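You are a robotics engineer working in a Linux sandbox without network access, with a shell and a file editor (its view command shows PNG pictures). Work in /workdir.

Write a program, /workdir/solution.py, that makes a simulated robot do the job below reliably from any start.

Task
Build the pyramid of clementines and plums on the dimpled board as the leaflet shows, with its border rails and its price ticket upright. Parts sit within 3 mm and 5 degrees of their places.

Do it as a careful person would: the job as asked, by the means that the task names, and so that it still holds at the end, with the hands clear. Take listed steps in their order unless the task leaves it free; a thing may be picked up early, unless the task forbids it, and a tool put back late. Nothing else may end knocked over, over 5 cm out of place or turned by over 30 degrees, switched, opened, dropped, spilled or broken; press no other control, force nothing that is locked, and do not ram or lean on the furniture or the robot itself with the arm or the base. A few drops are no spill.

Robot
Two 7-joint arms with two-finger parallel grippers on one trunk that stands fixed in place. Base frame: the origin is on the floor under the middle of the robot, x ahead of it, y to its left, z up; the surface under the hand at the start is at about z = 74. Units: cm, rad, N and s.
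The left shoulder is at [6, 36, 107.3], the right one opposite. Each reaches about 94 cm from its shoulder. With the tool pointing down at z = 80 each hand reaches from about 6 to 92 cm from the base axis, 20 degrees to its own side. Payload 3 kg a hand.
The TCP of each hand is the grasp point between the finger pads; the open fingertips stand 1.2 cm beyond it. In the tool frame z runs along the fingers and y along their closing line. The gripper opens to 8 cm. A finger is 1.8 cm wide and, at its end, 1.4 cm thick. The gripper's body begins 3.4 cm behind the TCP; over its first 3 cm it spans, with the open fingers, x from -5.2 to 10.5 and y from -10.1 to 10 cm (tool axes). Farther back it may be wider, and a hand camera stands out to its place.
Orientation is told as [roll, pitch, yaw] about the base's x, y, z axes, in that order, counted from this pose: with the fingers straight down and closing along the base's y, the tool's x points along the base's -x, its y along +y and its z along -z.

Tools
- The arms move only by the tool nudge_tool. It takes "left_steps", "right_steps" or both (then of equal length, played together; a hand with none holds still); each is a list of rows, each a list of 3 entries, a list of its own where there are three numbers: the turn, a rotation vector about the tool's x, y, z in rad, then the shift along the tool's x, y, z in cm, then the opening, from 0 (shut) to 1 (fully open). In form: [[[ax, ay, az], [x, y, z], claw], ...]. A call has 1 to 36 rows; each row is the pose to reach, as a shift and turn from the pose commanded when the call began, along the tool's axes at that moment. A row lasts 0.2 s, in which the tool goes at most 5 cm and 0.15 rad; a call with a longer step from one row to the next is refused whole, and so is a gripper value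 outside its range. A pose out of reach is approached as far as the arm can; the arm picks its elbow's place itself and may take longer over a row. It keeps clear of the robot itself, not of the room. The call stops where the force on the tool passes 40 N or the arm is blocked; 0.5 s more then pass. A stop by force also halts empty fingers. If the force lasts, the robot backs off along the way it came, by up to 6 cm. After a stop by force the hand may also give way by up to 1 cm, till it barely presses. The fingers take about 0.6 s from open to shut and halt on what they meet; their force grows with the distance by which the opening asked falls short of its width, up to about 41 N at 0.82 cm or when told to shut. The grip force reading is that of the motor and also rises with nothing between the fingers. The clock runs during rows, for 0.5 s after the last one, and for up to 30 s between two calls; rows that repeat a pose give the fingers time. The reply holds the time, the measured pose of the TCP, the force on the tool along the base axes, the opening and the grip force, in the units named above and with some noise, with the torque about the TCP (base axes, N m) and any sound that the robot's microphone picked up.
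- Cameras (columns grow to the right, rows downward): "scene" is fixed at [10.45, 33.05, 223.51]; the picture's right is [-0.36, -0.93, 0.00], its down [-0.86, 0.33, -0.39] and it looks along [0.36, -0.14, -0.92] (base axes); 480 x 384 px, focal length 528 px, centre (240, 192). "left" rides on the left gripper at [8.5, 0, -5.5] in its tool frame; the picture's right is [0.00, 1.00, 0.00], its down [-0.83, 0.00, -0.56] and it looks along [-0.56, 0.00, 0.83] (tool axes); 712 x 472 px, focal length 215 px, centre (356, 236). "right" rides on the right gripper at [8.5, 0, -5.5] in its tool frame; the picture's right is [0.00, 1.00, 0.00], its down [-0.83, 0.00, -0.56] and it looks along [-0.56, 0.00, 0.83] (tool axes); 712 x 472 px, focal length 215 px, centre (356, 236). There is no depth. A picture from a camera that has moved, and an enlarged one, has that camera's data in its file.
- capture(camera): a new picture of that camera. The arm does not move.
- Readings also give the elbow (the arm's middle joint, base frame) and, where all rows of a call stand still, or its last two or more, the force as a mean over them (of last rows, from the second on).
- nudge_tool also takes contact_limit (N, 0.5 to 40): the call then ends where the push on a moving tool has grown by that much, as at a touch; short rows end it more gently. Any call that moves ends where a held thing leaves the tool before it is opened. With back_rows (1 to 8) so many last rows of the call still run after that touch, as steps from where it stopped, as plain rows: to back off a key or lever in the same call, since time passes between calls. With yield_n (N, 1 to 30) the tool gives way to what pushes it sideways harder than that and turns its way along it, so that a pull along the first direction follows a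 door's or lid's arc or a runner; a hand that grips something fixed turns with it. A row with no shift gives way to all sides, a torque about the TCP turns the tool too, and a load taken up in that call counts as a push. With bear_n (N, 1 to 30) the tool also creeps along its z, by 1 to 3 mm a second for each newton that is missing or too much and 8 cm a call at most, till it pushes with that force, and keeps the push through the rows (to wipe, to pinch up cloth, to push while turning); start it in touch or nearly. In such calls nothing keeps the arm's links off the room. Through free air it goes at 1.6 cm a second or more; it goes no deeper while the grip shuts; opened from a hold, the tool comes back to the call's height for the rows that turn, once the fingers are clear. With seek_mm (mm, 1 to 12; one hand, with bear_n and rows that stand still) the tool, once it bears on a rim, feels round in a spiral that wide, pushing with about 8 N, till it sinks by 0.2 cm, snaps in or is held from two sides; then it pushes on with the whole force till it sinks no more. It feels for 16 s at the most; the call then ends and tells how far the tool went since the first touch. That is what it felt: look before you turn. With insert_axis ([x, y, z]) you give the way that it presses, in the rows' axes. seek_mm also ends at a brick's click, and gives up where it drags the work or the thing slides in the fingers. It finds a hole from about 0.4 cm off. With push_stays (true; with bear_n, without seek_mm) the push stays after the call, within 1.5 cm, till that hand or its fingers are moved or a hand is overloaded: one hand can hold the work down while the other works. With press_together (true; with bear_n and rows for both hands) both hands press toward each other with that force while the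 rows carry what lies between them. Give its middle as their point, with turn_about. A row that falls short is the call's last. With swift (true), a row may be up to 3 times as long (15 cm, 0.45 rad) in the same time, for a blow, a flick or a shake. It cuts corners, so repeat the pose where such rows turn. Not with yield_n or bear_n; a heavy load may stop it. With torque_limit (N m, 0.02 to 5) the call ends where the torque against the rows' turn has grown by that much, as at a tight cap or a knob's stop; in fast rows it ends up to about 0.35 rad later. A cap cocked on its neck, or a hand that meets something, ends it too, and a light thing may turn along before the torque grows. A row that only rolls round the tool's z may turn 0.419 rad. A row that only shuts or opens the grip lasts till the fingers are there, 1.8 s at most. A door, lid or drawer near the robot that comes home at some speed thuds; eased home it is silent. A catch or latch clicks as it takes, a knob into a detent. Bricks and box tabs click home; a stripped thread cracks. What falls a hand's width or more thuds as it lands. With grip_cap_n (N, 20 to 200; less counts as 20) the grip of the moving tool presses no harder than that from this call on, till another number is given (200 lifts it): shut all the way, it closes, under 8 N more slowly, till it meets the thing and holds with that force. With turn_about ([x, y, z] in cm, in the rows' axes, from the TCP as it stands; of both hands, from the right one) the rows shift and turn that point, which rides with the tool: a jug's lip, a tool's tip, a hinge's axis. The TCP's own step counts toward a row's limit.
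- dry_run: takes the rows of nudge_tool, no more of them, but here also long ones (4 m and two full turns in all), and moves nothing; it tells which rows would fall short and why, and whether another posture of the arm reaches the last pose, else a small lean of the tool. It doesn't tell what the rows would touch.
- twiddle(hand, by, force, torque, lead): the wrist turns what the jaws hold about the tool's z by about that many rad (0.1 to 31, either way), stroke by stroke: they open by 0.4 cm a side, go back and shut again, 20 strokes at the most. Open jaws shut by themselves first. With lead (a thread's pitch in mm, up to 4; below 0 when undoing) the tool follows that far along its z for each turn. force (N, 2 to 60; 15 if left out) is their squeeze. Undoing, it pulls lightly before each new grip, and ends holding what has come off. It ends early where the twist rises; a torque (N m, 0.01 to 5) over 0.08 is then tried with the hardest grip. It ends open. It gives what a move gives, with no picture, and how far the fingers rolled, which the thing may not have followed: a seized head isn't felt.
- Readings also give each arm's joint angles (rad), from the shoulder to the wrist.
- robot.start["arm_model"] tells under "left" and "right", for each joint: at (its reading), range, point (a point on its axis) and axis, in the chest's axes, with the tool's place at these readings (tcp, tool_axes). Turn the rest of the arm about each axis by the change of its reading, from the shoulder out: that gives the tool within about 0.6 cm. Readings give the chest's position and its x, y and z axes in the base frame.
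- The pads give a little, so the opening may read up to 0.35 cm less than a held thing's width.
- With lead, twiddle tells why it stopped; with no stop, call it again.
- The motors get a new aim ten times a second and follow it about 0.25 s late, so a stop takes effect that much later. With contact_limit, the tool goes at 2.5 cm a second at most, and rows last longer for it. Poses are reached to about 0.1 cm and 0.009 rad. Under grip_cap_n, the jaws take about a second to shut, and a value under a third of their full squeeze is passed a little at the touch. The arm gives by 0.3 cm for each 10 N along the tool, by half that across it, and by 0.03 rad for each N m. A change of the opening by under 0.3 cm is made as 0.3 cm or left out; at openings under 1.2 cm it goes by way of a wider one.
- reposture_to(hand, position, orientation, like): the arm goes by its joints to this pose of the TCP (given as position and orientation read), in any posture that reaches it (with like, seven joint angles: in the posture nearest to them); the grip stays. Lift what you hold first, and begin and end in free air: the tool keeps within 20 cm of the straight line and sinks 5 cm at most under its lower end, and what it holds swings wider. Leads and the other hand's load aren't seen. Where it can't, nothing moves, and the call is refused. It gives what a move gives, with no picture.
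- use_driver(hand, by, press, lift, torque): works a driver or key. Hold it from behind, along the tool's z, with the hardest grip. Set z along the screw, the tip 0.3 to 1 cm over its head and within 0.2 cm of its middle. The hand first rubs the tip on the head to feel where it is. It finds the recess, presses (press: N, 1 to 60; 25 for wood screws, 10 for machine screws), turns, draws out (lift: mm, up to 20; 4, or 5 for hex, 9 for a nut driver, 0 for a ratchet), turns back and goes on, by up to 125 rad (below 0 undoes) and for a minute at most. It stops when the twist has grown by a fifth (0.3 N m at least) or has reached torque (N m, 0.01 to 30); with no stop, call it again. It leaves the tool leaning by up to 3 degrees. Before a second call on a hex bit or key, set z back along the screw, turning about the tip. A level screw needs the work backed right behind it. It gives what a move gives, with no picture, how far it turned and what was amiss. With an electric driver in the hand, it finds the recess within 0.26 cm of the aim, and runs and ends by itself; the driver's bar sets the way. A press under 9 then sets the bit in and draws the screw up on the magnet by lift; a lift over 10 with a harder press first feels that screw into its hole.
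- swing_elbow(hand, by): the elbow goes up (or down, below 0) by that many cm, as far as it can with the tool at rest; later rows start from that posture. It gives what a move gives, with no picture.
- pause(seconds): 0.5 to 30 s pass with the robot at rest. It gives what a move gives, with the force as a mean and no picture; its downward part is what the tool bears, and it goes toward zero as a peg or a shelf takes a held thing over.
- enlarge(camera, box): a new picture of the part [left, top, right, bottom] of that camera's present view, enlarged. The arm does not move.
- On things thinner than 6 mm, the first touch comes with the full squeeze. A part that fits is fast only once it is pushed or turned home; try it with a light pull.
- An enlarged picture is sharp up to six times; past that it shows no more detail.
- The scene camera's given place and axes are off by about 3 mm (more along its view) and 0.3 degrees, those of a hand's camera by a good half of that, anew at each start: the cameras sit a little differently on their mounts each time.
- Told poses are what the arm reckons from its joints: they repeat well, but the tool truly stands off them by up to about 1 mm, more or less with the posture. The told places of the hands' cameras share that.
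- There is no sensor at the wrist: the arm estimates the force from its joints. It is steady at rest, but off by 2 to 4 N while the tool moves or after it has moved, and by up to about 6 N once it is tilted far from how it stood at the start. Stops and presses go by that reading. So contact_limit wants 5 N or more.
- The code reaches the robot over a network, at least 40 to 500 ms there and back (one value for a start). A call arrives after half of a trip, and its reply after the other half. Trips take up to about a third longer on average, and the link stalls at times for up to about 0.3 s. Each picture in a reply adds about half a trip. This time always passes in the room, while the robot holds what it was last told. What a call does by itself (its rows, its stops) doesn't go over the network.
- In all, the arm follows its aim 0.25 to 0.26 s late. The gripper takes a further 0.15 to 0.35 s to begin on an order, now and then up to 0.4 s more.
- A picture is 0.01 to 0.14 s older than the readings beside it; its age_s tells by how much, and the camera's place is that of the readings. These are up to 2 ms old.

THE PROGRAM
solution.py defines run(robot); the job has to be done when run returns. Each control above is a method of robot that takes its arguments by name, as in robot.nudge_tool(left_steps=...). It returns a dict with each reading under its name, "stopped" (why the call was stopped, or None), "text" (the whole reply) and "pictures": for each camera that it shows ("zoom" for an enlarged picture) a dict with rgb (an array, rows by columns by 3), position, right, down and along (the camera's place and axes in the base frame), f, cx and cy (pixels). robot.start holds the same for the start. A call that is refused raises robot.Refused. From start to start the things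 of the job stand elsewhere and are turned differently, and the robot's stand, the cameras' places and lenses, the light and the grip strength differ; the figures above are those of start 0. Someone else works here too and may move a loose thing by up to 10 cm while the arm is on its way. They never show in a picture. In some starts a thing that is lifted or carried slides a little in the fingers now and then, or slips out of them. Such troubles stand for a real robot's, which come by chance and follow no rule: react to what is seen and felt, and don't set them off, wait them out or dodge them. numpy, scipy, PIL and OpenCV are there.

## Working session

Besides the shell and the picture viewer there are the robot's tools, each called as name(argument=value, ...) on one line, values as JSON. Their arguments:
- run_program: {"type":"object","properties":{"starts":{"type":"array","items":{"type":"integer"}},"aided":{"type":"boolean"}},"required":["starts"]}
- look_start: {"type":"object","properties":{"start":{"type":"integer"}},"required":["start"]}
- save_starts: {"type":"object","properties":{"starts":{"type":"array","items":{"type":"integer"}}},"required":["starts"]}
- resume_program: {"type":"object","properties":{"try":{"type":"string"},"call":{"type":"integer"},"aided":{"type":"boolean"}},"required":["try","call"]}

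Start 0 reads:
t: 0.0
left_position: [48.99, 30.46, 108.91]
left_orientation: [0.0, 0.0, -0.001]
left_contact_force: [0.0, 0.0, 0.0]
left_moment: [0.0, 0.0, 0.0]
left_finger_gap: 8.0
left_finger_force: 0.0
left_joint angles: [0.098, -0.36, 0.03, 2.403, 0.01, 1.098, 0.117]
left_elbow: [2.6, 36.1, 139.8]
right_position: [55.76, -18.68, 107.55]
right_orientation: [0.0, 0.0, 0.0]
right_contact_force: [0.0, 0.0, 0.0]
right_moment: [0.0, 0.0, 0.0]
right_finger_gap: 8.0
right_finger_force: 0.1
right_joint angles: [0.23, -0.065, 0.101, 2.135, 0.007, 1.072, 0.328]
right_elbow: [11.79, -33.79, 139.4]
chest position: [-0.02, -0.0, 107.31]
chest axes: [[1.0, 0.0004, 0.0], [-0.0004, 1.0, 0.0], [0.0, 0.0, 1.0]]
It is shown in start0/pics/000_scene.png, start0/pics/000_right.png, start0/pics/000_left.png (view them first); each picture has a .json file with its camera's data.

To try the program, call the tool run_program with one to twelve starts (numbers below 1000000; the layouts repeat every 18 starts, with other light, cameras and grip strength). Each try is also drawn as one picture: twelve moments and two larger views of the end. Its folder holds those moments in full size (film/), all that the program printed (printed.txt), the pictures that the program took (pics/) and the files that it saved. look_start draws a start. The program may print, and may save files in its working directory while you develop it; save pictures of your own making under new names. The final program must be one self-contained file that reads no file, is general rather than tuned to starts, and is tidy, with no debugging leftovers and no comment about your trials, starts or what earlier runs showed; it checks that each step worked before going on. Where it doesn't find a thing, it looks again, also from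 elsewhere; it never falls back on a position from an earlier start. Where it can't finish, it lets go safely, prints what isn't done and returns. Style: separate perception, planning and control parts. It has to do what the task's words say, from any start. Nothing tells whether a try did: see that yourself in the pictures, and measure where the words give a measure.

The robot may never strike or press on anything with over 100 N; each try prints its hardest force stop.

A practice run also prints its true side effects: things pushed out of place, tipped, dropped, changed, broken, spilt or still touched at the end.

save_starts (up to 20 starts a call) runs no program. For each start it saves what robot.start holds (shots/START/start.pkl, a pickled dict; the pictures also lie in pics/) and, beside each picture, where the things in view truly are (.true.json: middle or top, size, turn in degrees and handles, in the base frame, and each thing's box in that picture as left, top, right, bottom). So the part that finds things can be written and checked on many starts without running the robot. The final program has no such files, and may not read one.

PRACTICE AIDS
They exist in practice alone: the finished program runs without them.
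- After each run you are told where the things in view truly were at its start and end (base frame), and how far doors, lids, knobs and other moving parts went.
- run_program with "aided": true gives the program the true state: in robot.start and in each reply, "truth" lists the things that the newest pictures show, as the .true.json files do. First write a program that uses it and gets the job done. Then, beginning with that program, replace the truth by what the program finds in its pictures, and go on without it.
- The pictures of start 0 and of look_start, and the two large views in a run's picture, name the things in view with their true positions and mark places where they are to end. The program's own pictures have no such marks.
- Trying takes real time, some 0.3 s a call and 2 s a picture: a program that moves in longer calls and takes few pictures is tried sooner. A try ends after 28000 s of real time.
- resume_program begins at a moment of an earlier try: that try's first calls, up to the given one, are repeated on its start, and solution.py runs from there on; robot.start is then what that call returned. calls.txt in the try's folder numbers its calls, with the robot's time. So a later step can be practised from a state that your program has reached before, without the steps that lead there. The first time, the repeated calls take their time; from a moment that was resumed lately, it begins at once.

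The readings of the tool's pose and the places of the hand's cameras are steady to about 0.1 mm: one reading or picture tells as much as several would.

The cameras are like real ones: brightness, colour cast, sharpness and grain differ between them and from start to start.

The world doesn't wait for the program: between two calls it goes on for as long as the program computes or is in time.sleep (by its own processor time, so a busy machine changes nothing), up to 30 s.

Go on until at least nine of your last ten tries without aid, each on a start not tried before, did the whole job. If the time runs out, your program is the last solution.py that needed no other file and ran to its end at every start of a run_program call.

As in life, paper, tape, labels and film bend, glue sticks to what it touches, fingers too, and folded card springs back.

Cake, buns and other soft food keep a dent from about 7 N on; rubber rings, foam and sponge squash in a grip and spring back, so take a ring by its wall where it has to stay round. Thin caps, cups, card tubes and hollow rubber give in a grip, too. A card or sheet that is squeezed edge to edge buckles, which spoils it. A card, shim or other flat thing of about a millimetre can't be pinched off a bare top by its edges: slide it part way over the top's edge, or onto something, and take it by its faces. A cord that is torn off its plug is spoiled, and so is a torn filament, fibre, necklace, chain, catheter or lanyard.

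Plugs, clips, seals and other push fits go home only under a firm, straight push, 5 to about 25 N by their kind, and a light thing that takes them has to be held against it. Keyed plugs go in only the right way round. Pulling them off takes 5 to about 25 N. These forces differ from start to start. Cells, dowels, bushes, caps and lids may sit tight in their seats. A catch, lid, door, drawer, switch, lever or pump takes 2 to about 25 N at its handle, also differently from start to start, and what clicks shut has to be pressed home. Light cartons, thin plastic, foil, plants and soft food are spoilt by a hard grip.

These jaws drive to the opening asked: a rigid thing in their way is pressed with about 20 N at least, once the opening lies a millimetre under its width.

```bash
cd /workdir; ls -laR . | head -50; cat start0/pics/*.json; nproc; free -g; python3 --version
```

```text
.:
total 16
drwxr-xr-x  4 agent agent 4096 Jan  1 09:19 .
drwxr-xr-x 22 root  root  4096 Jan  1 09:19 ..
drwxr-xr-x  2 agent agent 4096 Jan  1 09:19 pics
drwxr-xr-x  3 agent agent 4096 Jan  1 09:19 start0

./pics:
total 8
drwxr-xr-x 2 agent agent 4096 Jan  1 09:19 .
drwxr-xr-x 4 agent agent 4096 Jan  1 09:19 ..

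./start0:
total 12
drwxr-xr-x 3 agent agent 4096 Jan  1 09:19 .
drwxr-xr-x 4 agent agent 4096 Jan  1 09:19 ..
drwxr-xr-x 2 agent agent 4096 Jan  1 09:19 pics

./start0/pics:
total 1248
drwxr-xr-x 2 agent agent   4096 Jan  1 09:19 .
drwxr-xr-x 3 agent agent   4096 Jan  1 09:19 ..
-rw-r--r-- 1 agent agent    191 Jan  1  1970 000_left.json
-rw-r--r-- 1 agent agent 496742 Jan  1  1970 000_left.png
-rw-r--r-- 1 agent agent    194 Jan  1  1970 000_right.json
-rw-r--r-- 1 agent agent 460234 Jan  1  1970 000_right.png
-rw-r--r-- 1 agent agent    196 Jan  1  1970 000_scene.json
-rw-r--r-- 1 agent agent 293197 Jan  1  1970 000_scene.png
{"position": [40.42, 30.44, 114.4], "right": [0.0023, 1.0, 0.0009], "down": [0.827, -0.0024, 0.5622], "along": [0.5622, -0.0005, -0.827], "f": 214.6, "cx": 356.0, "cy": 236.0, "age_s": 0.038}{"position": [47.31, -18.79, 113.01], "right": [-0.0004, 1.0, 0.0007], "down": [0.8268, -0.0002, 0.5626], "along": [0.5626, 0.0009, -0.8268], "f": 214.6, "cx": 356.0, "cy": 236.0, "age_s": 0.04}{"position": [10.45, 33.05, 223.51], "right": [-0.357, -0.9341, 0.0], "down": [-0.8614, 0.3292, -0.3869], "along": [0.3614, -0.1381, -0.9221], "f": 527.5, "cx": 240.0, "cy": 192.0, "age_s": 0.099}2
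               total        used        free      shared  buff/cache   available
Mem:               3           0           3           0           0           3
Swap:              0           0           0
Python 3.13.15
```

View /workdir/start0/pics/000_scene.png

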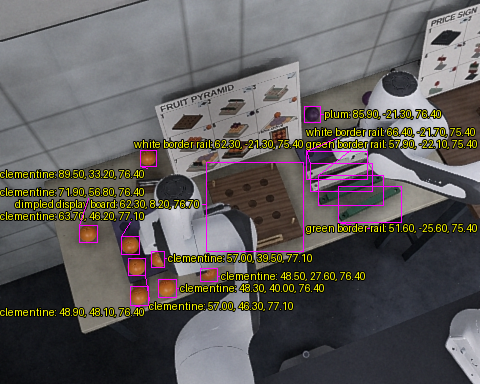

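View /workdir/start0/pics/000_right.png

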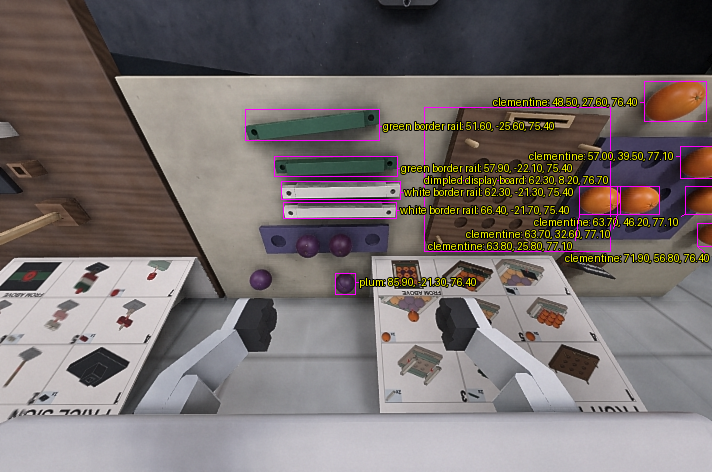

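View /workdir/start0/pics/000_left.png

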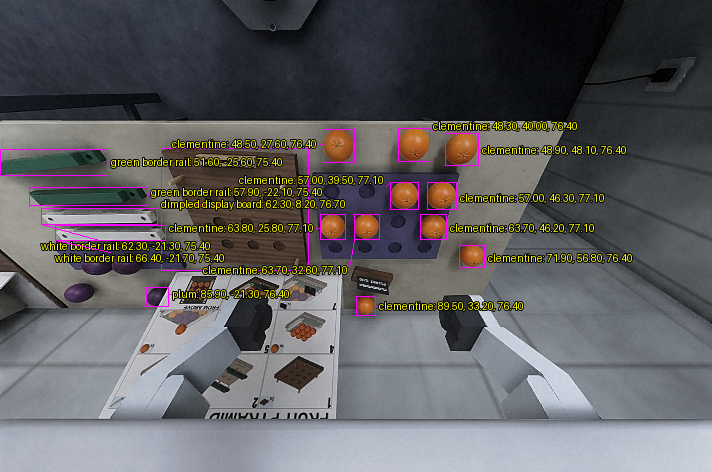

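save_starts(starts=[0,1,2,3,4,5,6,7,8,9,10,11,12,13,14,15,16,17])

```text
shots/0: start.pkl, pics/000_scene.true.json, pics/000_right.true.json, pics/000_left.true.json
shots/1: start.pkl, pics/000_scene.true.json, pics/000_right.true.json, pics/000_left.true.json
shots/2: start.pkl, pics/000_scene.true.json, pics/000_right.true.json, pics/000_left.true.json
shots/3: start.pkl, pics/000_scene.true.json, pics/000_right.true.json, pics/000_left.true.json
shots/4: start.pkl, pics/000_scene.true.json, pics/000_right.true.json, pics/000_left.true.json
shots/5: start.pkl, pics/000_scene.true.json, pics/000_right.true.json, pics/000_left.true.json
shots/6: start.pkl, pics/000_scene.true.json, pics/000_right.true.json, pics/000_left.true.json
shots/7: start.pkl, pics/000_scene.true.json, pics/000_right.true.json, pics/000_left.true.json
shots/8: start.pkl, pics/000_scene.true.json, pics/000_right.true.json, pics/000_left.true.json
shots/9: start.pkl, pics/000_scene.true.json, pics/000_right.true.json, pics/000_left.true.json
shots/10: start.pkl, pics/000_scene.true.json, pics/000_right.true.json, pics/000_left.true.json
shots/11: start.pkl, pics/000_scene.true.json, pics/000_right.true.json, pics/000_left.true.json
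shots/12: start.pkl, pics/000_scene.true.json, pics/000_right.true.json, pics/000_left.true.json
shots/13: start.pkl, pics/000_scene.true.json, pics/000_right.true.json, pics/000_left.true.json
shots/14: start.pkl, pics/000_scene.true.json, pics/000_right.true.json, pics/000_left.true.json
shots/15: start.pkl, pics/000_scene.true.json, pics/000_right.true.json, pics/000_left.true.json
shots/16: start.pkl, pics/000_scene.true.json, pics/000_right.true.json, pics/000_left.true.json
shots/17: start.pkl, pics/000_scene.true.json, pics/000_right.true.json, pics/000_left.true.json
```

look_start(start=1)

```text
t: 0.0
left_position: [42.34, 31.3, 105.03]
left_orientation: [0.002, 0.0, -0.002]
left_contact_force: [0.0, 0.0, 0.0]
left_moment: [0.0, 0.0, 0.0]
left_finger_gap: 8.01
left_finger_force: 0.1
left_joint angles: [0.072, -0.543, 0.056, 2.66, 0.033, 1.026, 0.101]
left_elbow: [-3.29, 36.2, 138.59]
right_position: [63.03, -13.37, 98.65]
right_orientation: [-0.002, 0.002, 0.0]
right_contact_force: [0.0, 0.0, 0.0]
right_moment: [0.0, 0.0, 0.0]
right_finger_gap: 8.01
right_finger_force: 0.0
right_joint angles: [0.291, 0.283, 0.093, 1.92, -0.033, 0.941, 0.4]
right_elbow: [21.8, -30.5, 135.39]
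chest position: [-0.0, -0.0, 107.31]
chest axes: [[1.0, 0.0, 0.0], [0.0, 1.0, 0.0], [0.0, 0.0, 1.0]]
pictures: runs/002_start1/pics/000_scene.png, runs/002_start1/pics/000_right.png, runs/002_start1/pics/000_left.png
```

```bash
cd /workdir; python3 -c "
import json,pickle
for c in ['scene','left','right']:
    d=json.load(open(f'shots/0/pics/000_{c}.true.json'))
    print(c)
    for x in (d if isinstance(d,list) else d.items()): print(x)
s=pickle.load(open('shots/0/start.pkl','rb'))
for k,v in s.items():
    if k!='pictures': print(k,v)
print({k:(v if k!='rgb' else v.shape) for k,v in s['pictures']['left'].items()})
"; ls -R shots/0 runs
```

```text
scene
('time_s', 0.0)
('things', [{'name': 'dimpled display board', 'centre': [62.3, 8.2, 76.7], 'size': [22.4, 25.0, 5.5], 'yaw': -93.0, 'tilt': 0, 'foot_top_z': [74.0, 79.5], 'box': [206, 162, 303, 251]}, {'name': 'green border rail', 'centre': [51.6, -25.6, 75.4], 'size': [21.2, 2.0, 2.8], 'yaw': -84.0, 'tilt': 0, 'foot_top_z': [74.0, 76.8], 'box': [338, 186, 401, 222]}, {'name': 'green border rail', 'centre': [57.9, -22.1, 75.4], 'size': [21.2, 2.0, 2.8], 'yaw': -88.0, 'tilt': 0, 'foot_top_z': [74.0, 76.8], 'box': [318, 175, 383, 205]}, {'name': 'white border rail', 'centre': [62.3, -21.3, 75.4], 'size': [21.2, 2.0, 2.8], 'yaw': -89.0, 'tilt': 0, 'foot_top_z': [74.0, 76.8], 'box': [310, 163, 372, 191]}, {'name': 'white border rail', 'centre': [66.4, -21.7, 75.4], 'size': [21.2, 2.0, 2.8], 'yaw': -90.0, 'tilt': 0, 'foot_top_z': [74.0, 76.8], 'box': [306, 151, 367, 179]}, {'name': 'clementine', 'centre': [57.0, 46.3, 77.1], 'size': [5.0, 5.0, 5.0], 'yaw': -161.0, 'tilt': 1, 'foot_top_z': [74.6, 79.7], 'box': [128, 258, 145, 275]}, {'name': 'clementine', 'centre': [57.0, 39.5, 77.1], 'size': [5.0, 5.0, 5.0], 'yaw': -160.0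, 'tilt': 1, 'foot_top_z': [74.6, 79.7], 'box': [151, 251, 164, 267]}, {'name': 'clementine', 'centre': [48.3, 40.0, 76.4], 'size': [5.0, 5.0, 5.0], 'yaw': 46.0, 'tilt': 24, 'foot_top_z': [72.7, 80.2], 'box': [158, 279, 176, 297]}, {'name': 'clementine', 'centre': [48.5, 27.6, 76.4], 'size': [5.0, 5.0, 5.0], 'yaw': -134.0, 'tilt': 13, 'foot_top_z': [73.1, 79.7], 'box': [200, 268, 217, 281]}, {'name': 'clementine', 'centre': [63.7, 46.2, 77.1], 'size': [5.0, 5.0, 5.0], 'yaw': -71.0, 'tilt': 1, 'foot_top_z': [74.6, 79.7], 'box': [121, 236, 139, 254]}, {'name': 'clementine', 'centre': [48.9, 48.1, 76.4], 'size': [5.0, 5.0, 5.0], 'yaw': 1.0, 'tilt': 13, 'foot_top_z': [73.1, 79.7], 'box': [130, 286, 148, 305]}, {'name': 'clementine', 'centre': [63.7, 32.6, 77.1], 'size': [5.0, 5.0, 5.0], 'yaw': 57.0, 'tilt': 2, 'foot_top_z': [74.5, 79.7]}, {'name': 'clementine', 'centre': [63.8, 25.8, 77.1], 'size': [5.0, 5.0, 5.0], 'yaw': -74.0, 'tilt': 1, 'foot_top_z': [74.5, 79.7]}, {'name': 'clementine', 'centre': [71.9, 56.8, 76.4], 'size': [5.0, 5.0, 5.0], 'yaw': -7.0, 'tilt': 13, 'foot_top_z': [73.1, 79.7], 'box': [79, 225, 97, 242]}, {'name': 'clementine', 'centre': [89.5, 33.2, 76.4], 'size': [5.0, 5.0, 5.0], 'yaw': 53.0, 'tilt': 13, 'foot_top_z': [73.1, 79.7], 'box': [140, 150, 156, 166]}, {'name': 'plum', 'centre': [85.9, -21.3, 76.4], 'size': [5.0, 5.0, 5.0], 'yaw': -134.0, 'tilt': 13, 'foot_top_z': [73.1, 79.7], 'box': [304, 106, 320, 122]}])
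left
('time_s', 0.0)
('things', [{'name': 'dimpled display board', 'centre': [62.3, 8.2, 76.7], 'size': [22.4, 25.0, 5.5], 'yaw': -93.0, 'tilt': 0, 'foot_top_z': [74.0, 79.5], 'box': [161, 148, 308, 270]}, {'name': 'green border rail', 'centre': [51.6, -25.6, 75.4], 'size': [21.2, 2.0, 2.8], 'yaw': -84.0, 'tilt': 0, 'foot_top_z': [74.0, 76.8], 'box': [0, 149, 107, 175]}, {'name': 'green border rail', 'centre': [57.9, -22.1, 75.4], 'size': [21.2, 2.0, 2.8], 'yaw': -88.0, 'tilt': 0, 'foot_top_z': [74.0, 76.8], 'box': [29, 187, 147, 205]}, {'name': 'white border rail', 'centre': [62.3, -21.3, 75.4], 'size': [21.2, 2.0, 2.8], 'yaw': -89.0, 'tilt': 0, 'foot_top_z': [74.0, 76.8], 'box': [41, 208, 157, 224]}, {'name': 'white border rail', 'centre': [66.4, -21.7, 75.4], 'size': [21.2, 2.0, 2.8], 'yaw': -90.0, 'tilt': 0, 'foot_top_z': [74.0, 76.8], 'box': [55, 225, 165, 240]}, {'name': 'clementine', 'centre': [57.0, 46.3, 77.1], 'size': [5.0, 5.0, 5.0], 'yaw': -161.0, 'tilt': 1, 'foot_top_z': [74.6, 79.7], 'box': [427, 182, 456, 209]}, {'name': 'clementine', 'centre': [57.0, 39.5, 77.1], 'size': [5.0, 5.0, 5.0], 'yaw': -160.0, 'tilt': 1, 'foot_top_z': [74.6, 79.7], 'box': [390, 182, 418, 209]}, {'name': 'clementine', 'centre': [48.3, 40.0, 76.4], 'size': [5.0, 5.0, 5.0], 'yaw': 46.0, 'tilt': 24, 'foot_top_z': [72.7, 80.2], 'box': [398, 128, 429, 161]}, {'name': 'clementine', 'centre': [48.5, 27.6, 76.4], 'size': [5.0, 5.0, 5.0], 'yaw': -134.0, 'tilt': 13, 'foot_top_z': [73.1, 79.7], 'box': [323, 129, 354, 162]}, {'name': 'clementine', 'centre': [63.7, 46.2, 77.1], 'size': [5.0, 5.0, 5.0], 'yaw': -71.0, 'tilt': 1, 'foot_top_z': [74.6, 79.7], 'box': [420, 214, 446, 239]}, {'name': 'clementine', 'centre': [48.9, 48.1, 76.4], 'size': [5.0, 5.0, 5.0], 'yaw': 1.0, 'tilt': 13, 'foot_top_z':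 [73.1, 79.7], 'box': [445, 133, 478, 165]}, {'name': 'clementine', 'centre': [63.7, 32.6, 77.1], 'size': [5.0, 5.0, 5.0], 'yaw': 57.0, 'tilt': 2, 'foot_top_z': [74.5, 79.7], 'box': [354, 214, 379, 239]}, {'name': 'clementine', 'centre': [63.8, 25.8, 77.1], 'size': [5.0, 5.0, 5.0], 'yaw': -74.0, 'tilt': 1, 'foot_top_z': [74.5, 79.7], 'box': [320, 214, 345, 239]}, {'name': 'clementine', 'centre': [71.9, 56.8, 76.4], 'size': [5.0, 5.0, 5.0], 'yaw': -7.0, 'tilt': 13, 'foot_top_z': [73.1, 79.7], 'box': [459, 245, 484, 267]}, {'name': 'clementine', 'centre': [89.5, 33.2, 76.4], 'size': [5.0, 5.0, 5.0], 'yaw': 53.0, 'tilt': 13, 'foot_top_z': [73.1, 79.7], 'box': [356, 296, 375, 315]}, {'name': 'plum', 'centre': [85.9, -21.3, 76.4], 'size': [5.0, 5.0, 5.0], 'yaw': -134.0, 'tilt': 13, 'foot_top_z': [73.1, 79.7], 'box': [146, 287, 168, 306]}])
right
('time_s', 0.0)
('things', [{'name': 'dimpled display board', 'centre': [62.3, 8.2, 76.7], 'size': [22.4, 25.0, 5.5], 'yaw': -93.0, 'tilt': 0, 'foot_top_z': [74.0, 79.5], 'box': [424, 107, 610, 251]}, {'name': 'green border rail', 'centre': [51.6, -25.6, 75.4], 'size': [21.2, 2.0, 2.8], 'yaw': -84.0, 'tilt': 0, 'foot_top_z': [74.0, 76.8], 'box': [245, 109, 379, 140]}, {'name': 'green border rail', 'centre': [57.9, -22.1, 75.4], 'size': [21.2, 2.0, 2.8], 'yaw': -88.0, 'tilt': 0, 'foot_top_z': [74.0, 76.8], 'box': [274, 156, 397, 176]}, {'name': 'white border rail', 'centre': [62.3, -21.3, 75.4], 'size': [21.2, 2.0, 2.8], 'yaw': -89.0, 'tilt': 0, 'foot_top_z': [74.0, 76.8], 'box': [281, 181, 400, 199]}, {'name': 'white border rail', 'centre': [66.4, -21.7, 75.4], 'size': [21.2, 2.0, 2.8], 'yaw': -90.0, 'tilt': 0, 'foot_top_z': [74.0, 76.8], 'box': [283, 202, 396, 218]}, {'name': 'clementine', 'centre': [57.0, 46.3, 77.1], 'size': [5.0,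 5.0, 5.0], 'yaw': -161.0, 'tilt': 1, 'foot_top_z': [74.6, 79.7]}, {'name': 'clementine', 'centre': [57.0, 39.5, 77.1], 'size': [5.0, 5.0, 5.0], 'yaw': -160.0, 'tilt': 1, 'foot_top_z': [74.6, 79.7], 'box': [680, 146, 712, 178]}, {'name': 'clementine', 'centre': [48.3, 40.0, 76.4], 'size': [5.0, 5.0, 5.0], 'yaw': 46.0, 'tilt': 24, 'foot_top_z': [72.7, 80.2]}, {'name': 'clementine', 'centre': [48.5, 27.6, 76.4], 'size': [5.0, 5.0, 5.0], 'yaw': -134.0, 'tilt': 13, 'foot_top_z': [73.1, 79.7], 'box': [644, 81, 706, 121]}, {'name': 'clementine', 'centre': [63.7, 46.2, 77.1], 'size': [5.0, 5.0, 5.0], 'yaw': -71.0, 'tilt': 1, 'foot_top_z': [74.6, 79.7], 'box': [685, 186, 712, 214]}, {'name': 'clementine', 'centre': [48.9, 48.1, 76.4], 'size': [5.0, 5.0, 5.0], 'yaw': 1.0, 'tilt': 13, 'foot_top_z': [73.1, 79.7]}, {'name': 'clementine', 'centre': [63.7, 32.6, 77.1], 'size': [5.0, 5.0, 5.0], 'yaw': 57.0, 'tilt': 2, 'foot_top_z': [74.5, 79.7], 'box': [617, 186, 659, 214]}, {'name': 'clementine', 'centre': [63.8, 25.8, 77.1], 'size': [5.0, 5.0, 5.0], 'yaw': -74.0, 'tilt': 1, 'foot_top_z': [74.5, 79.7], 'box': [579, 186, 620, 214]}, {'name': 'clementine', 'centre': [71.9, 56.8, 76.4], 'size': [5.0, 5.0, 5.0], 'yaw': -7.0, 'tilt': 13, 'foot_top_z': [73.1, 79.7], 'box': [697, 223, 712, 246]}, {'name': 'clementine', 'centre': [89.5, 33.2, 76.4], 'size': [5.0, 5.0, 5.0], 'yaw': 53.0, 'tilt': 13, 'foot_top_z': [73.1, 79.7]}, {'name': 'plum', 'centre': [85.9, -21.3, 76.4], 'size': [5.0, 5.0, 5.0], 'yaw': -134.0, 'tilt': 13, 'foot_top_z': [73.1, 79.7], 'box': [335, 273, 355, 294]}])
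stopped None
text t: 0.0
left_position: [48.99, 30.46, 108.91]
left_orientation: [0.0, 0.0, -0.001]
left_contact_force: [0.0, 0.0, 0.0]
left_moment: [0.0, 0.0, 0.0]
left_finger_gap: 8.0
left_finger_force: 0.0
left_joint angles: [0.098, -0.36, 0.03, 2.403, 0.01, 1.098, 0.117]
left_elbow: [2.6, 36.1, 139.8]
right_position: [55.76, -18.68, 107.55]
right_orientation: [0.0, 0.0, 0.0]
right_contact_force: [0.0, 0.0, 0.0]
right_moment: [0.0, 0.0, 0.0]
right_finger_gap: 8.0
right_finger_force: 0.1
right_joint angles: [0.23, -0.065, 0.101, 2.135, 0.007, 1.072, 0.328]
right_elbow: [11.79, -33.79, 139.4]
chest position: [-0.02, -0.0, 107.31]
chest axes: [[1.0, 0.0004, 0.0], [-0.0004, 1.0, 0.0], [0.0, 0.0, 1.0]]
t 0.0
left_position [48.99, 30.46, 108.91]
left_orientation [0.0, 0.0, -0.001]
left_contact_force [0.0, 0.0, 0.0]
left_moment [0.0, 0.0, 0.0]
left_finger_gap 8.0
left_finger_force 0.0
left_joint angles [0.098, -0.36, 0.03, 2.403, 0.01, 1.098, 0.117]
left_elbow [2.6, 36.1, 139.8]
right_position [55.76, -18.68, 107.55]
right_orientation [0.0, 0.0, 0.0]
right_contact_force [0.0, 0.0, 0.0]
right_moment [0.0, 0.0, 0.0]
right_finger_gap 8.0
right_finger_force 0.1
right_joint angles [0.23, -0.065, 0.101, 2.135, 0.007, 1.072, 0.328]
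right_elbow [11.79, -33.79, 139.4]
chest position [-0.02, -0.0, 107.31]
chest axes [[1.0, 0.0004, 0.0], [-0.0004, 1.0, 0.0], [0.0, 0.0, 1.0]]
arm_model {'left': {'at': [0.09687, -0.35901, 0.0295, 2.40297, 0.01082, 1.09764, 0.11676], 'range': [[-2.86234, 2.86234], [-1.72788, 1.72788], [-2.86234, 2.86234], [0.10472, 3.03687], [-2.86234, 2.86234], [-0.57596, 3.12414], [-3.64774, 2.07694]], 'point': [[6.0, 36.0, 0.0], [6.0, 36.0, 0.0], [-5.05, 37.07, 29.59], [2.61, 36.09, 32.48], [40.27, 31.48, 22.32], [40.27, 31.48, 22.32], [49.01, 30.44, 11.62]], 'axis': [[0.0, 0.0, -1.0], [0.0967, 0.9953, 0.0], [0.3497, -0.034, -0.9363], [0.1241, 0.9922, 0.0104], [-0.8837, 0.1058, 0.4559], [0.1193, 0.9929, 0.0007], [0.0002, -0.0008, 1.0]], 'slides': [False, False, False, False, False, False, False], 'tcp': [49.0, 30.45, 1.62], 'tool_axes': [[-1.0, 0.0028, 0.0002], [0.0028, 1.0, 0.0008], [-0.0002, 0.0008, -1.0]]}, 'right': {'at': [0.23108, -0.06493, 0.10175, 2.13401, 0.00785, 1.07181, 0.32865], 'range': [[-2.86234, 2.86234], [-1.72788, 1.72788], [-2.86234, 2.86234], [0.10472, 3.03687], [-2.86234, 2.86234], [-0.57596, 3.12414], [-3.64774, 2.07694]], 'point': [[6.0, -36.0, 0.0], [6.0, -36.0, 0.0], [4.0, -36.47, 31.53], [11.79, -33.78, 32.07], [47.42, -21.55, 20.95], [47.42, -21.55, 20.95], [55.75, -18.71, 10.25]], 'axis': [[0.0, 0.0, 1.0], [-0.229, 0.9734, 0.0], [-0.0632, -0.0149, 0.9979], [-0.3264, 0.9452, -0.0066], [0.8312, 0.2837, -0.4782], [-0.3229, 0.9464, 0.0003], [0.0002, 0.0003, -1.0]], 'slides': [False, False, False, False, False, False, False], 'tcp': [55.75, -18.7, 0.25], 'tool_axes': [[-1.0, -0.0001, -0.0002], [-0.0001, 1.0, 0.0003], [0.0002, 0.0003, -1.0]]}}
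{'position': array([ 40.42,  30.44, 114.4 ]), 'right': array([2.3e-03, 1.0e+00, 9.0e-04]), 'down': array([ 0.827 , -0.0024,  0.5622]), 'along': array([ 5.622e-01, -5.000e-04, -8.270e-01]), 'f': 214.6, 'cx': 356.0, 'cy': 236.0, 'age_s': 0.038, 'rgb': (472, 712, 3)}
runs:
002_start1

runs/002_start1:
pics

runs/002_start1/pics:
000_left.json
000_left.png
000_right.json
000_right.png
000_scene.json
000_scene.png

shots/0:
pics
start.pkl

shots/0/pics:
000_left.json
000_left.png
000_left.true.json
000_right.json
000_right.png
000_right.true.json
000_scene.json
000_scene.png
000_scene.true.json
```

View /workdir/runs/002_start1/pics/000_scene.png

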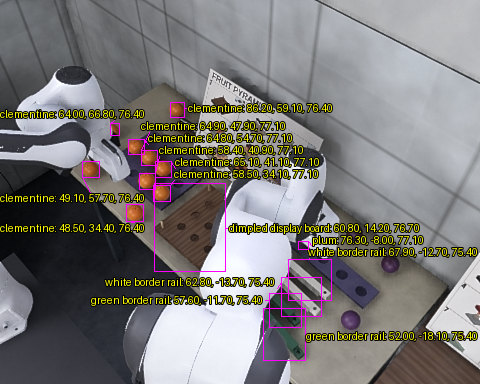

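View /workdir/runs/002_start1/pics/000_right.png

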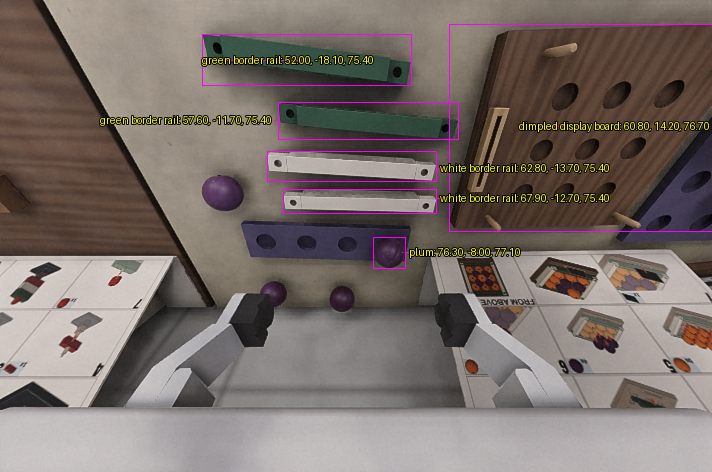

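```bash
cd /workdir; mkdir -p dev view; cat > dev/montage.py <<'E'
import pickle,json,numpy as np,cv2
from PIL import Image
S=[pickle.load(open(f'shots/{i}/start.pkl','rb')) for i in range(18)]
for cam in ['scene']:
    for k in range(2):
        ims=[S[i]['pictures'][cam]['rgb'] for i in range(k*9,k*9+9)]
        Image.fromarray(np.vstack([np.hstack(ims[r*3:r*3+3]) for r in range(3)])).save(f'view/m_{cam}{k}.png')
for k in range(6):
    rows=[np.hstack([S[i]['pictures'][c]['rgb'][::-1,::-1][80:440] for c in ['left','right']]) for i in range(k*3,k*3+3)]
    Image.fromarray(np.vstack(rows)).save(f'view/m_hand{k}.png')
for i in range(18):
    T={}
    for c in ['scene','left','right']:
        for t in json.load(open(f'shots/{i}/pics/000_{c}.true.json'))['things']:
            T[(t['name'],tuple(t['centre']))]=t
    print('---',i,S[i]['left_position'],S[i]['right_position'],S[i]['pictures']['scene']['position'],S[i]['chest position'])
    for n in sorted(set(k[0] for k in T)):
        print('  ',n,[ (tuple(t['centre']),t['yaw']) if n not in('plum','clementine') else tuple(t['centre']) for k,t in T.items() if k[0]==n], [t['size'] for k,t in T.items() if k[0]==n][0])
E
python3 dev/montage.py
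```

```text
--- 0 [48.99, 30.46, 108.91] [55.76, -18.68, 107.55] [ 10.45  33.05 223.51] [-0.02, -0.0, 107.31]
   clementine [(57.0, 46.3, 77.1), (57.0, 39.5, 77.1), (48.3, 40.0, 76.4), (48.5, 27.6, 76.4), (63.7, 46.2, 77.1), (48.9, 48.1, 76.4), (63.7, 32.6, 77.1), (63.8, 25.8, 77.1), (71.9, 56.8, 76.4), (89.5, 33.2, 76.4)] [5.0, 5.0, 5.0]
   dimpled display board [((62.3, 8.2, 76.7), -93.0)] [22.4, 25.0, 5.5]
   green border rail [((51.6, -25.6, 75.4), -84.0), ((57.9, -22.1, 75.4), -88.0)] [21.2, 2.0, 2.8]
   plum [(85.9, -21.3, 76.4)] [5.0, 5.0, 5.0]
   white border rail [((62.3, -21.3, 75.4), -89.0), ((66.4, -21.7, 75.4), -90.0)] [21.2, 2.0, 2.8]
--- 1 [42.34, 31.3, 105.03] [63.03, -13.37, 98.65] [  7.24 -51.32 200.51] [-0.0, -0.0, 107.31]
   clementine [(56.5, 69.4, 76.4), (49.1, 57.7, 76.4), (58.4, 40.9, 77.1), (58.5, 34.1, 77.1), (64.8, 54.7, 77.1), (64.9, 47.9, 77.1), (65.1, 41.1, 77.1), (86.2, 59.1, 76.4), (64.0, 66.8, 76.4), (48.5, 34.4, 76.4)] [5.0, 5.0, 5.0]
   dimpled display board [((60.8, 14.2, 76.7), 1.0)] [22.4, 25.0, 5.5]
   green border rail [((52.0, -18.1, 75.4), -96.0), ((57.6, -11.7, 75.4), -95.0)] [21.2, 2.0, 2.8]
   plum [(76.3, -8.0, 77.1)] [5.0, 5.0, 5.0]
   white border rail [((62.8, -13.7, 75.4), -94.0), ((67.9, -12.7, 75.4), -92.0)] [21.2, 2.0, 2.8]
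--- 2 [58.19, 29.18, 98.64] [55.87, -22.65, 107.23] [  2.92 -67.71 149.76] [0.01, 0.0, 107.29]
   clementine [(39.5, 53.1, 76.4), (79.4, 48.2, 76.4), (48.9, 36.4, 77.1), (40.0, 28.2, 76.4), (55.3, 50.1, 77.1), (55.8, 64.3, 76.4), (55.5, 36.5, 77.1), (55.7, 29.7, 77.1), (74.1, 60.8, 76.4), (62.2, 43.5, 77.1)] [5.0, 5.0, 5.0]
   dimpled display board [((53.3, 8.1, 76.7), -92.0)] [22.4, 25.0, 5.5]
   green border rail [((38.8, -16.0, 75.4), -89.0), ((47.6, -37.1, 75.4), -172.0)] [21.2, 2.0, 2.8]
   plum [(65.3, -9.8, 77.1)] [5.0, 5.0, 5.0]
   white border rail [((43.1, -15.7, 75.4), -94.0), ((50.7, -22.0, 75.4), -97.0)] [21.2, 2.0, 2.8]
--- 3 [48.76, 27.72, 108.96] [61.09, -21.87, 102.19] [  3.65  77.25 143.85] [-0.01, 0.0, 107.28]
   clementine [(57.0, 46.2, 77.1), (47.9, 27.7, 76.4), (57.0, 32.6, 77.1), (57.0, 25.8, 77.1), (61.6, 57.1, 76.4), (51.0, 56.2, 76.4), (63.7, 32.6, 77.1), (86.9, 41.2, 76.4), (48.7, 45.8, 76.4), (70.6, 39.4, 77.1)] [5.0, 5.0, 5.0]
   dimpled display board [((62.0, 5.3, 76.7), 87.0)] [22.4, 25.0, 5.5]
   green border rail [((52.1, -20.8, 75.4), -96.0), ((57.6, -20.6, 75.4), -91.0)] [21.2, 2.0, 2.8]
   plum [(85.3, -38.0, 76.4)] [5.0, 5.0, 5.0]
   white border rail [((61.7, -22.4, 75.4), -90.0), ((67.0, -21.1, 75.4), -92.0)] [21.2, 2.0, 2.8]
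--- 4 [51.56, 22.2, 101.51] [63.74, -21.31, 101.07] [ -7.53  95.   229.05] [-0.0, -0.0, 107.32]
   clementine [(82.0, 56.6, 76.4), (52.5, 56.9, 76.4), (57.0, 32.6, 77.1), (57.0, 25.8, 77.1), (46.9, 44.3, 76.4), (88.6, 37.2, 76.4), (47.1, 36.0, 76.4), (63.8, 25.8, 77.1), (66.1, 57.8, 76.4), (49.7, 26.9, 76.4)] [5.0, 5.0, 5.0]
   dimpled display board [((61.7, 8.1, 76.7), -97.0)] [22.4, 25.0, 5.5]
   green border rail [((49.4, -23.6, 75.4), -91.0), ((53.8, -27.0, 75.4), -90.0)] [21.2, 2.0, 2.8]
   plum [(87.5, -21.3, 76.4)] [5.0, 5.0, 5.0]
   white border rail [((59.2, -24.0, 75.4), -91.0), ((59.0, -8.8, 75.4), -171.0)] [21.2, 2.0, 2.8]
--- 5 [54.15, 18.89, 98.66] [48.92, -31.86, 103.47] [  7.4  -91.97 112.04] [-0.02, 0.0, 107.3]
   clementine [(60.4, 48.7, 76.4), (83.6, 43.9, 76.4), (62.6, 21.3, 77.1), (54.3, 33.6, 76.4), (70.6, 45.5, 76.4), (69.6, 27.8, 77.1), (69.2, 21.0, 77.1), (54.0, 16.9, 76.4), (76.7, 34.3, 77.1), (92.8, 32.9, 76.4)] [5.0, 5.0, 5.0]
   dimpled display board [((69.5, -8.2, 76.7), -91.0)] [22.4, 25.0, 5.5]
   green border rail [((54.5, -33.6, 75.4), -86.0), ((67.7, -32.9, 75.4), 96.0)] [21.2, 2.0, 2.8]
   plum [(79.1, -25.5, 77.1)] [5.0, 5.0, 5.0]
   white border rail [((53.3, -10.1, 75.4), -92.0), ((72.4, -33.0, 75.4), -90.0)] [21.2, 2.0, 2.8]
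--- 6 [51.22, 29.93, 102.38] [51.96, -22.5, 107.38] [  3.1  -11.22 220.79] [0.0, 0.0, 107.31]
   clementine [(55.9, 62.1, 76.4), (38.9, 36.5, 76.4), (47.0, 37.6, 77.1), (47.0, 30.8, 77.1), (53.7, 51.2, 77.1), (38.7, 44.6, 76.4), (53.7, 37.6, 77.1), (53.8, 30.8, 77.1), (76.1, 49.8, 76.4), (76.2, 38.6, 76.4)] [5.0, 5.0, 5.0]
   dimpled display board [((52.1, 9.5, 76.7), -75.0)] [22.4, 25.0, 5.5]
   green border rail [((42.9, -20.6, 75.4), -87.0), ((47.0, -18.0, 75.4), -90.0)] [21.2, 2.0, 2.8]
   plum [(65.3, -9.8, 77.1)] [5.0, 5.0, 5.0]
   white border rail [((51.8, -19.8, 75.4), -91.0), ((56.4, -21.8, 75.4), -86.0)] [21.2, 2.0, 2.8]
--- 7 [58.72, 26.88, 98.84] [56.18, -26.06, 106.86] [  0.81  75.38 141.25] [0.01, 0.02, 107.29]
   clementine [(34.1, 19.1, 76.4), (42.0, 34.5, 77.1), (32.3, 36.7, 76.4), (42.0, 20.8, 77.1), (74.0, 30.8, 76.4), (53.6, 51.0, 76.4), (34.4, 44.7, 76.4), (48.8, 20.8, 77.1), (41.8, 50.2, 76.4), (73.0, 43.7, 76.4)] [5.0, 5.0, 5.0]
   dimpled display board [((47.0, -2.5, 76.7), -95.0)] [22.4, 25.0, 5.5]
   green border rail [((36.5, -30.3, 75.4), -91.0), ((41.9, -28.9, 75.4), -82.0)] [21.2, 2.0, 2.8]
   plum [(60.3, -19.8, 77.1)] [5.0, 5.0, 5.0]
   white border rail [((47.7, -31.0, 75.4), -86.0), ((53.1, -29.2, 75.4), -84.0)] [21.2, 2.0, 2.8]
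--- 8 [47.91, 8.12, 103.91] [41.18, -31.84, 108.47] [ 28.34  27.15 189.67] [0.0, 0.01, 107.3]
   clementine [(44.0, 37.8, 76.4), (52.4, 29.0, 77.1), (52.6, 22.2, 77.1), (41.8, 10.6, 76.4), (51.9, 46.7, 76.4), (65.7, 47.3, 76.4), (42.9, 20.7, 76.4), (59.4, 15.5, 77.1), (83.0, 32.4, 76.4), (65.9, 29.3, 77.1)] [5.0, 5.0, 5.0]
   dimpled display board [((56.6, -5.2, 76.7), 93.0)] [22.4, 25.0, 5.5]
   green border rail [((46.0, -42.9, 75.4), -77.0), ((52.6, -33.8, 75.4), -87.0)] [21.2, 2.0, 2.8]
   plum [(68.5, -23.9, 77.1)] [5.0, 5.0, 5.0]
   white border rail [((57.5, -32.0, 75.4), -89.0), ((62.4, -33.0, 75.4), -90.0)] [21.2, 2.0, 2.8]
--- 9 [54.29, 36.45, 103.14] [53.79, -20.23, 108.75] [ 12.3  -86.52 110.77] [0.0, -0.01, 107.32]
   clementine [(47.4, 49.1, 77.1), (78.9, 52.9, 76.4), (48.2, 35.5, 77.1), (48.5, 28.6, 77.1), (54.1, 49.4, 77.1), (60.8, 62.6, 76.4), (54.9, 35.8, 77.1), (39.0, 25.9, 76.4), (43.2, 59.5, 76.4), (39.2, 43.4, 76.4)] [5.0, 5.0, 5.0]
   dimpled display board [((53.6, 8.0, 76.7), -94.0)] [22.4, 25.0, 5.5]
   green border rail [((41.2, -20.3, 75.4), -80.0), ((47.9, -19.8, 75.4), -90.0)] [21.2, 2.0, 2.8]
   plum [(65.3, -9.9, 77.1)] [5.0, 5.0, 5.0]
   white border rail [((52.9, -16.9, 75.4), -93.0), ((57.4, -18.0, 75.4), -90.0)] [21.2, 2.0, 2.8]
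--- 10 [57.77, 28.58, 98.69] [52.32, -17.86, 100.16] [ 17.56  98.73 125.24] [-0.01, 0.0, 107.31]
   clementine [(46.5, 59.5, 76.4), (77.5, 42.2, 76.4), (47.0, 32.6, 77.1), (47.0, 25.8, 77.1), (53.7, 46.2, 77.1), (39.3, 49.1, 76.4), (38.0, 32.4, 76.4), (53.8, 25.8, 77.1), (70.2, 54.3, 76.4), (60.6, 39.5, 77.1)] [5.0, 5.0, 5.0]
   dimpled display board [((53.1, 8.0, 76.7), -90.0)] [22.4, 25.0, 5.5]
   green border rail [((42.4, -16.9, 75.4), -90.0), ((47.0, -23.9, 75.4), -87.0)] [21.2, 2.0, 2.8]
   plum [(65.3, -14.8, 77.1)] [5.0, 5.0, 5.0]
   white border rail [((52.0, -23.3, 75.4), -90.0), ((57.3, -22.5, 75.4), -85.0)] [21.2, 2.0, 2.8]
--- 11 [61.09, 30.41, 99.69] [53.99, -17.72, 98.72] [  3.22  93.52 110.04] [-0.01, -0.01, 107.31]
   clementine [(37.4, 20.3, 76.4), (68.1, 53.0, 76.4), (38.9, 34.4, 76.4), (39.2, 42.3, 76.4), (54.9, 40.2, 77.1), (55.6, 52.8, 76.4), (55.1, 26.6, 77.1), (55.3, 19.8, 77.1), (77.0, 31.0, 76.4), (61.8, 33.6, 77.1)] [5.0, 5.0, 5.0]
   dimpled display board [((54.4, 2.1, 76.7), -93.0)] [22.4, 25.0, 5.5]
   green border rail [((39.9, -25.3, 75.4), 91.0), ((46.1, -24.5, 75.4), -103.0)] [21.2, 2.0, 2.8]
   plum [(65.0, -22.6, 77.1)] [5.0, 5.0, 5.0]
   white border rail [((53.3, -27.7, 75.4), -87.0), ((57.4, -28.0, 75.4), -90.0)] [21.2, 2.0, 2.8]
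--- 12 [59.15, 24.12, 98.83] [49.31, -24.27, 99.09] [-10.42  90.62 125.53] [0.0, 0.01, 107.28]
   clementine [(62.1, 63.2, 76.4), (43.1, 57.1, 76.4), (77.2, 46.8, 76.4), (40.7, 32.6, 76.4), (51.7, 61.7, 76.4), (39.4, 42.2, 76.4), (54.3, 36.9, 77.1), (54.3, 30.1, 77.1), (77.5, 57.1, 76.4), (61.2, 43.7, 77.1)] [5.0, 5.0, 5.0]
   dimpled display board [((51.6, 10.5, 76.7), -92.0)] [22.4, 25.0, 5.5]
   green border rail [((39.0, -14.9, 75.4), -100.0), ((47.0, -16.2, 75.4), -91.0)] [21.2, 2.0, 2.8]
   plum [(58.7, -12.3, 76.4)] [5.0, 5.0, 5.0]
   white border rail [((52.0, -17.0, 75.4), -86.0), ((57.8, -38.0, 75.4), -96.0)] [21.2, 2.0, 2.8]
--- 13 [46.53, 24.5, 100.91] [66.17, -16.42, 107.19] [-11.16 101.97 234.27] [-0.0, -0.0, 107.3]
   clementine [(47.0, 51.3, 77.1), (37.6, 49.3, 76.4), (53.7, 63.2, 76.4), (78.4, 38.7, 76.4), (42.0, 61.4, 76.4), (39.3, 39.8, 76.4), (77.5, 47.8, 76.4), (53.8, 30.8, 77.1), (60.5, 51.2, 77.1), (38.5, 28.5, 76.4)] [5.0, 5.0, 5.0]
   dimpled display board [((50.3, 12.2, 76.7), -86.0)] [22.4, 25.0, 5.5]
   green border rail [((40.6, -15.6, 75.4), -87.0), ((46.0, -18.3, 75.4), -85.0)] [21.2, 2.0, 2.8]
   plum [(73.1, -35.2, 76.4)] [5.0, 5.0, 5.0]
   white border rail [((52.6, -20.4, 75.4), -89.0), ((57.4, -18.0, 75.4), -90.0)] [21.2, 2.0, 2.8]
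--- 14 [59.61, 27.27, 100.1] [52.55, -16.43, 101.45] [ 12.96  94.48 144.8 ] [0.01, -0.01, 107.3]
   clementine [(40.7, 60.7, 76.4), (47.0, 44.5, 77.1), (47.0, 37.6, 77.1), (41.4, 27.7, 76.4), (78.5, 40.6, 76.4), (53.7, 44.5, 77.1), (78.3, 56.6, 76.4), (52.3, 22.2, 76.4), (54.4, 62.6, 76.4), (60.6, 44.5, 77.1)] [5.0, 5.0, 5.0]
   dimpled display board [((48.2, 8.6, 76.7), 88.0)] [22.4, 25.0, 5.5]
   green border rail [((42.5, -15.4, 75.4), -86.0), ((47.8, -18.5, 75.4), -92.0)] [21.2, 2.0, 2.8]
   plum [(46.8, -37.3, 76.4)] [5.0, 5.0, 5.0]
   white border rail [((52.2, -18.0, 75.4), -90.0), ((58.3, -19.9, 75.4), -93.0)] [21.2, 2.0, 2.8]
--- 15 [50.53, 38.83, 103.41] [52.06, -13.71, 104.13] [ -7.12  82.07 147.84] [-0.0, -0.01, 107.3]
   clementine [(41.9, 64.5, 76.4), (33.6, 41.3, 76.4), (43.6, 35.6, 77.1), (43.5, 28.7, 77.1), (60.4, 58.1, 76.4), (50.3, 42.4, 77.1), (31.1, 52.9, 76.4), (73.0, 48.8, 76.4), (72.1, 37.7, 76.4), (57.2, 42.4, 77.1)] [5.0, 5.0, 5.0]
   dimpled display board [((47.4, 9.4, 76.7), 93.0)] [22.4, 25.0, 5.5]
   green border rail [((34.9, -16.1, 75.4), 70.0), ((42.0, -18.0, 75.4), -90.0)] [21.2, 2.0, 2.8]
   plum [(59.8, -9.6, 77.1)] [5.0, 5.0, 5.0]
   white border rail [((46.8, -22.2, 75.4), -95.0), ((52.4, -18.0, 75.4), -90.0)] [21.2, 2.0, 2.8]
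--- 16 [58.73, 21.28, 108.83] [60.31, -23.55, 100.38] [ 20.25  81.87 150.07] [0.01, -0.0, 107.31]
   clementine [(56.4, 52.4, 76.4), (46.3, 35.3, 76.4), (52.0, 27.6, 77.1), (52.0, 20.8, 77.1), (58.7, 41.2, 77.1), (42.6, 17.8, 76.4), (82.3, 37.9, 76.4), (82.5, 30.8, 76.4), (46.6, 50.2, 76.4), (70.3, 53.3, 76.4)] [5.0, 5.0, 5.0]
   dimpled display board [((59.5, 1.0, 76.7), -90.0)] [22.4, 25.0, 5.5]
   green border rail [((57.2, -28.9, 75.4), -98.0), ((51.9, -32.6, 75.4), -89.0)] [21.2, 2.0, 2.8]
   plum [(74.9, -47.6, 76.4)] [5.0, 5.0, 5.0]
   white border rail [((43.5, -3.0, 75.4), -92.0), ((62.6, -28.6, 75.4), -91.0)] [21.2, 2.0, 2.8]
--- 17 [58.27, 25.61, 108.13] [59.4, -24.5, 99.67] [ -9.2    1.21 150.48] [-0.01, -0.0, 107.31]
   clementine [(38.0, 39.7, 77.1), (38.3, 32.9, 77.1), (33.8, 53.6, 76.4), (27.6, 24.1, 76.4), (44.8, 39.9, 77.1), (47.8, 47.5, 76.4), (28.5, 35.0, 76.4), (66.5, 28.7, 76.4), (66.3, 44.2, 76.4), (51.9, 33.4, 77.1)] [5.0, 5.0, 5.0]
   dimpled display board [((39.1, 0.8, 76.7), -178.0)] [22.4, 25.0, 5.5]
   green border rail [((29.5, -30.9, 75.4), -88.0), ((36.5, -28.5, 75.4), -88.0)] [21.2, 2.0, 2.8]
   plum [(55.1, -20.9, 77.1)] [5.0, 5.0, 5.0]
   white border rail [((41.8, -34.6, 75.4), 94.0), ((47.9, -32.4, 75.4), -91.0)] [21.2, 2.0, 2.8]
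```

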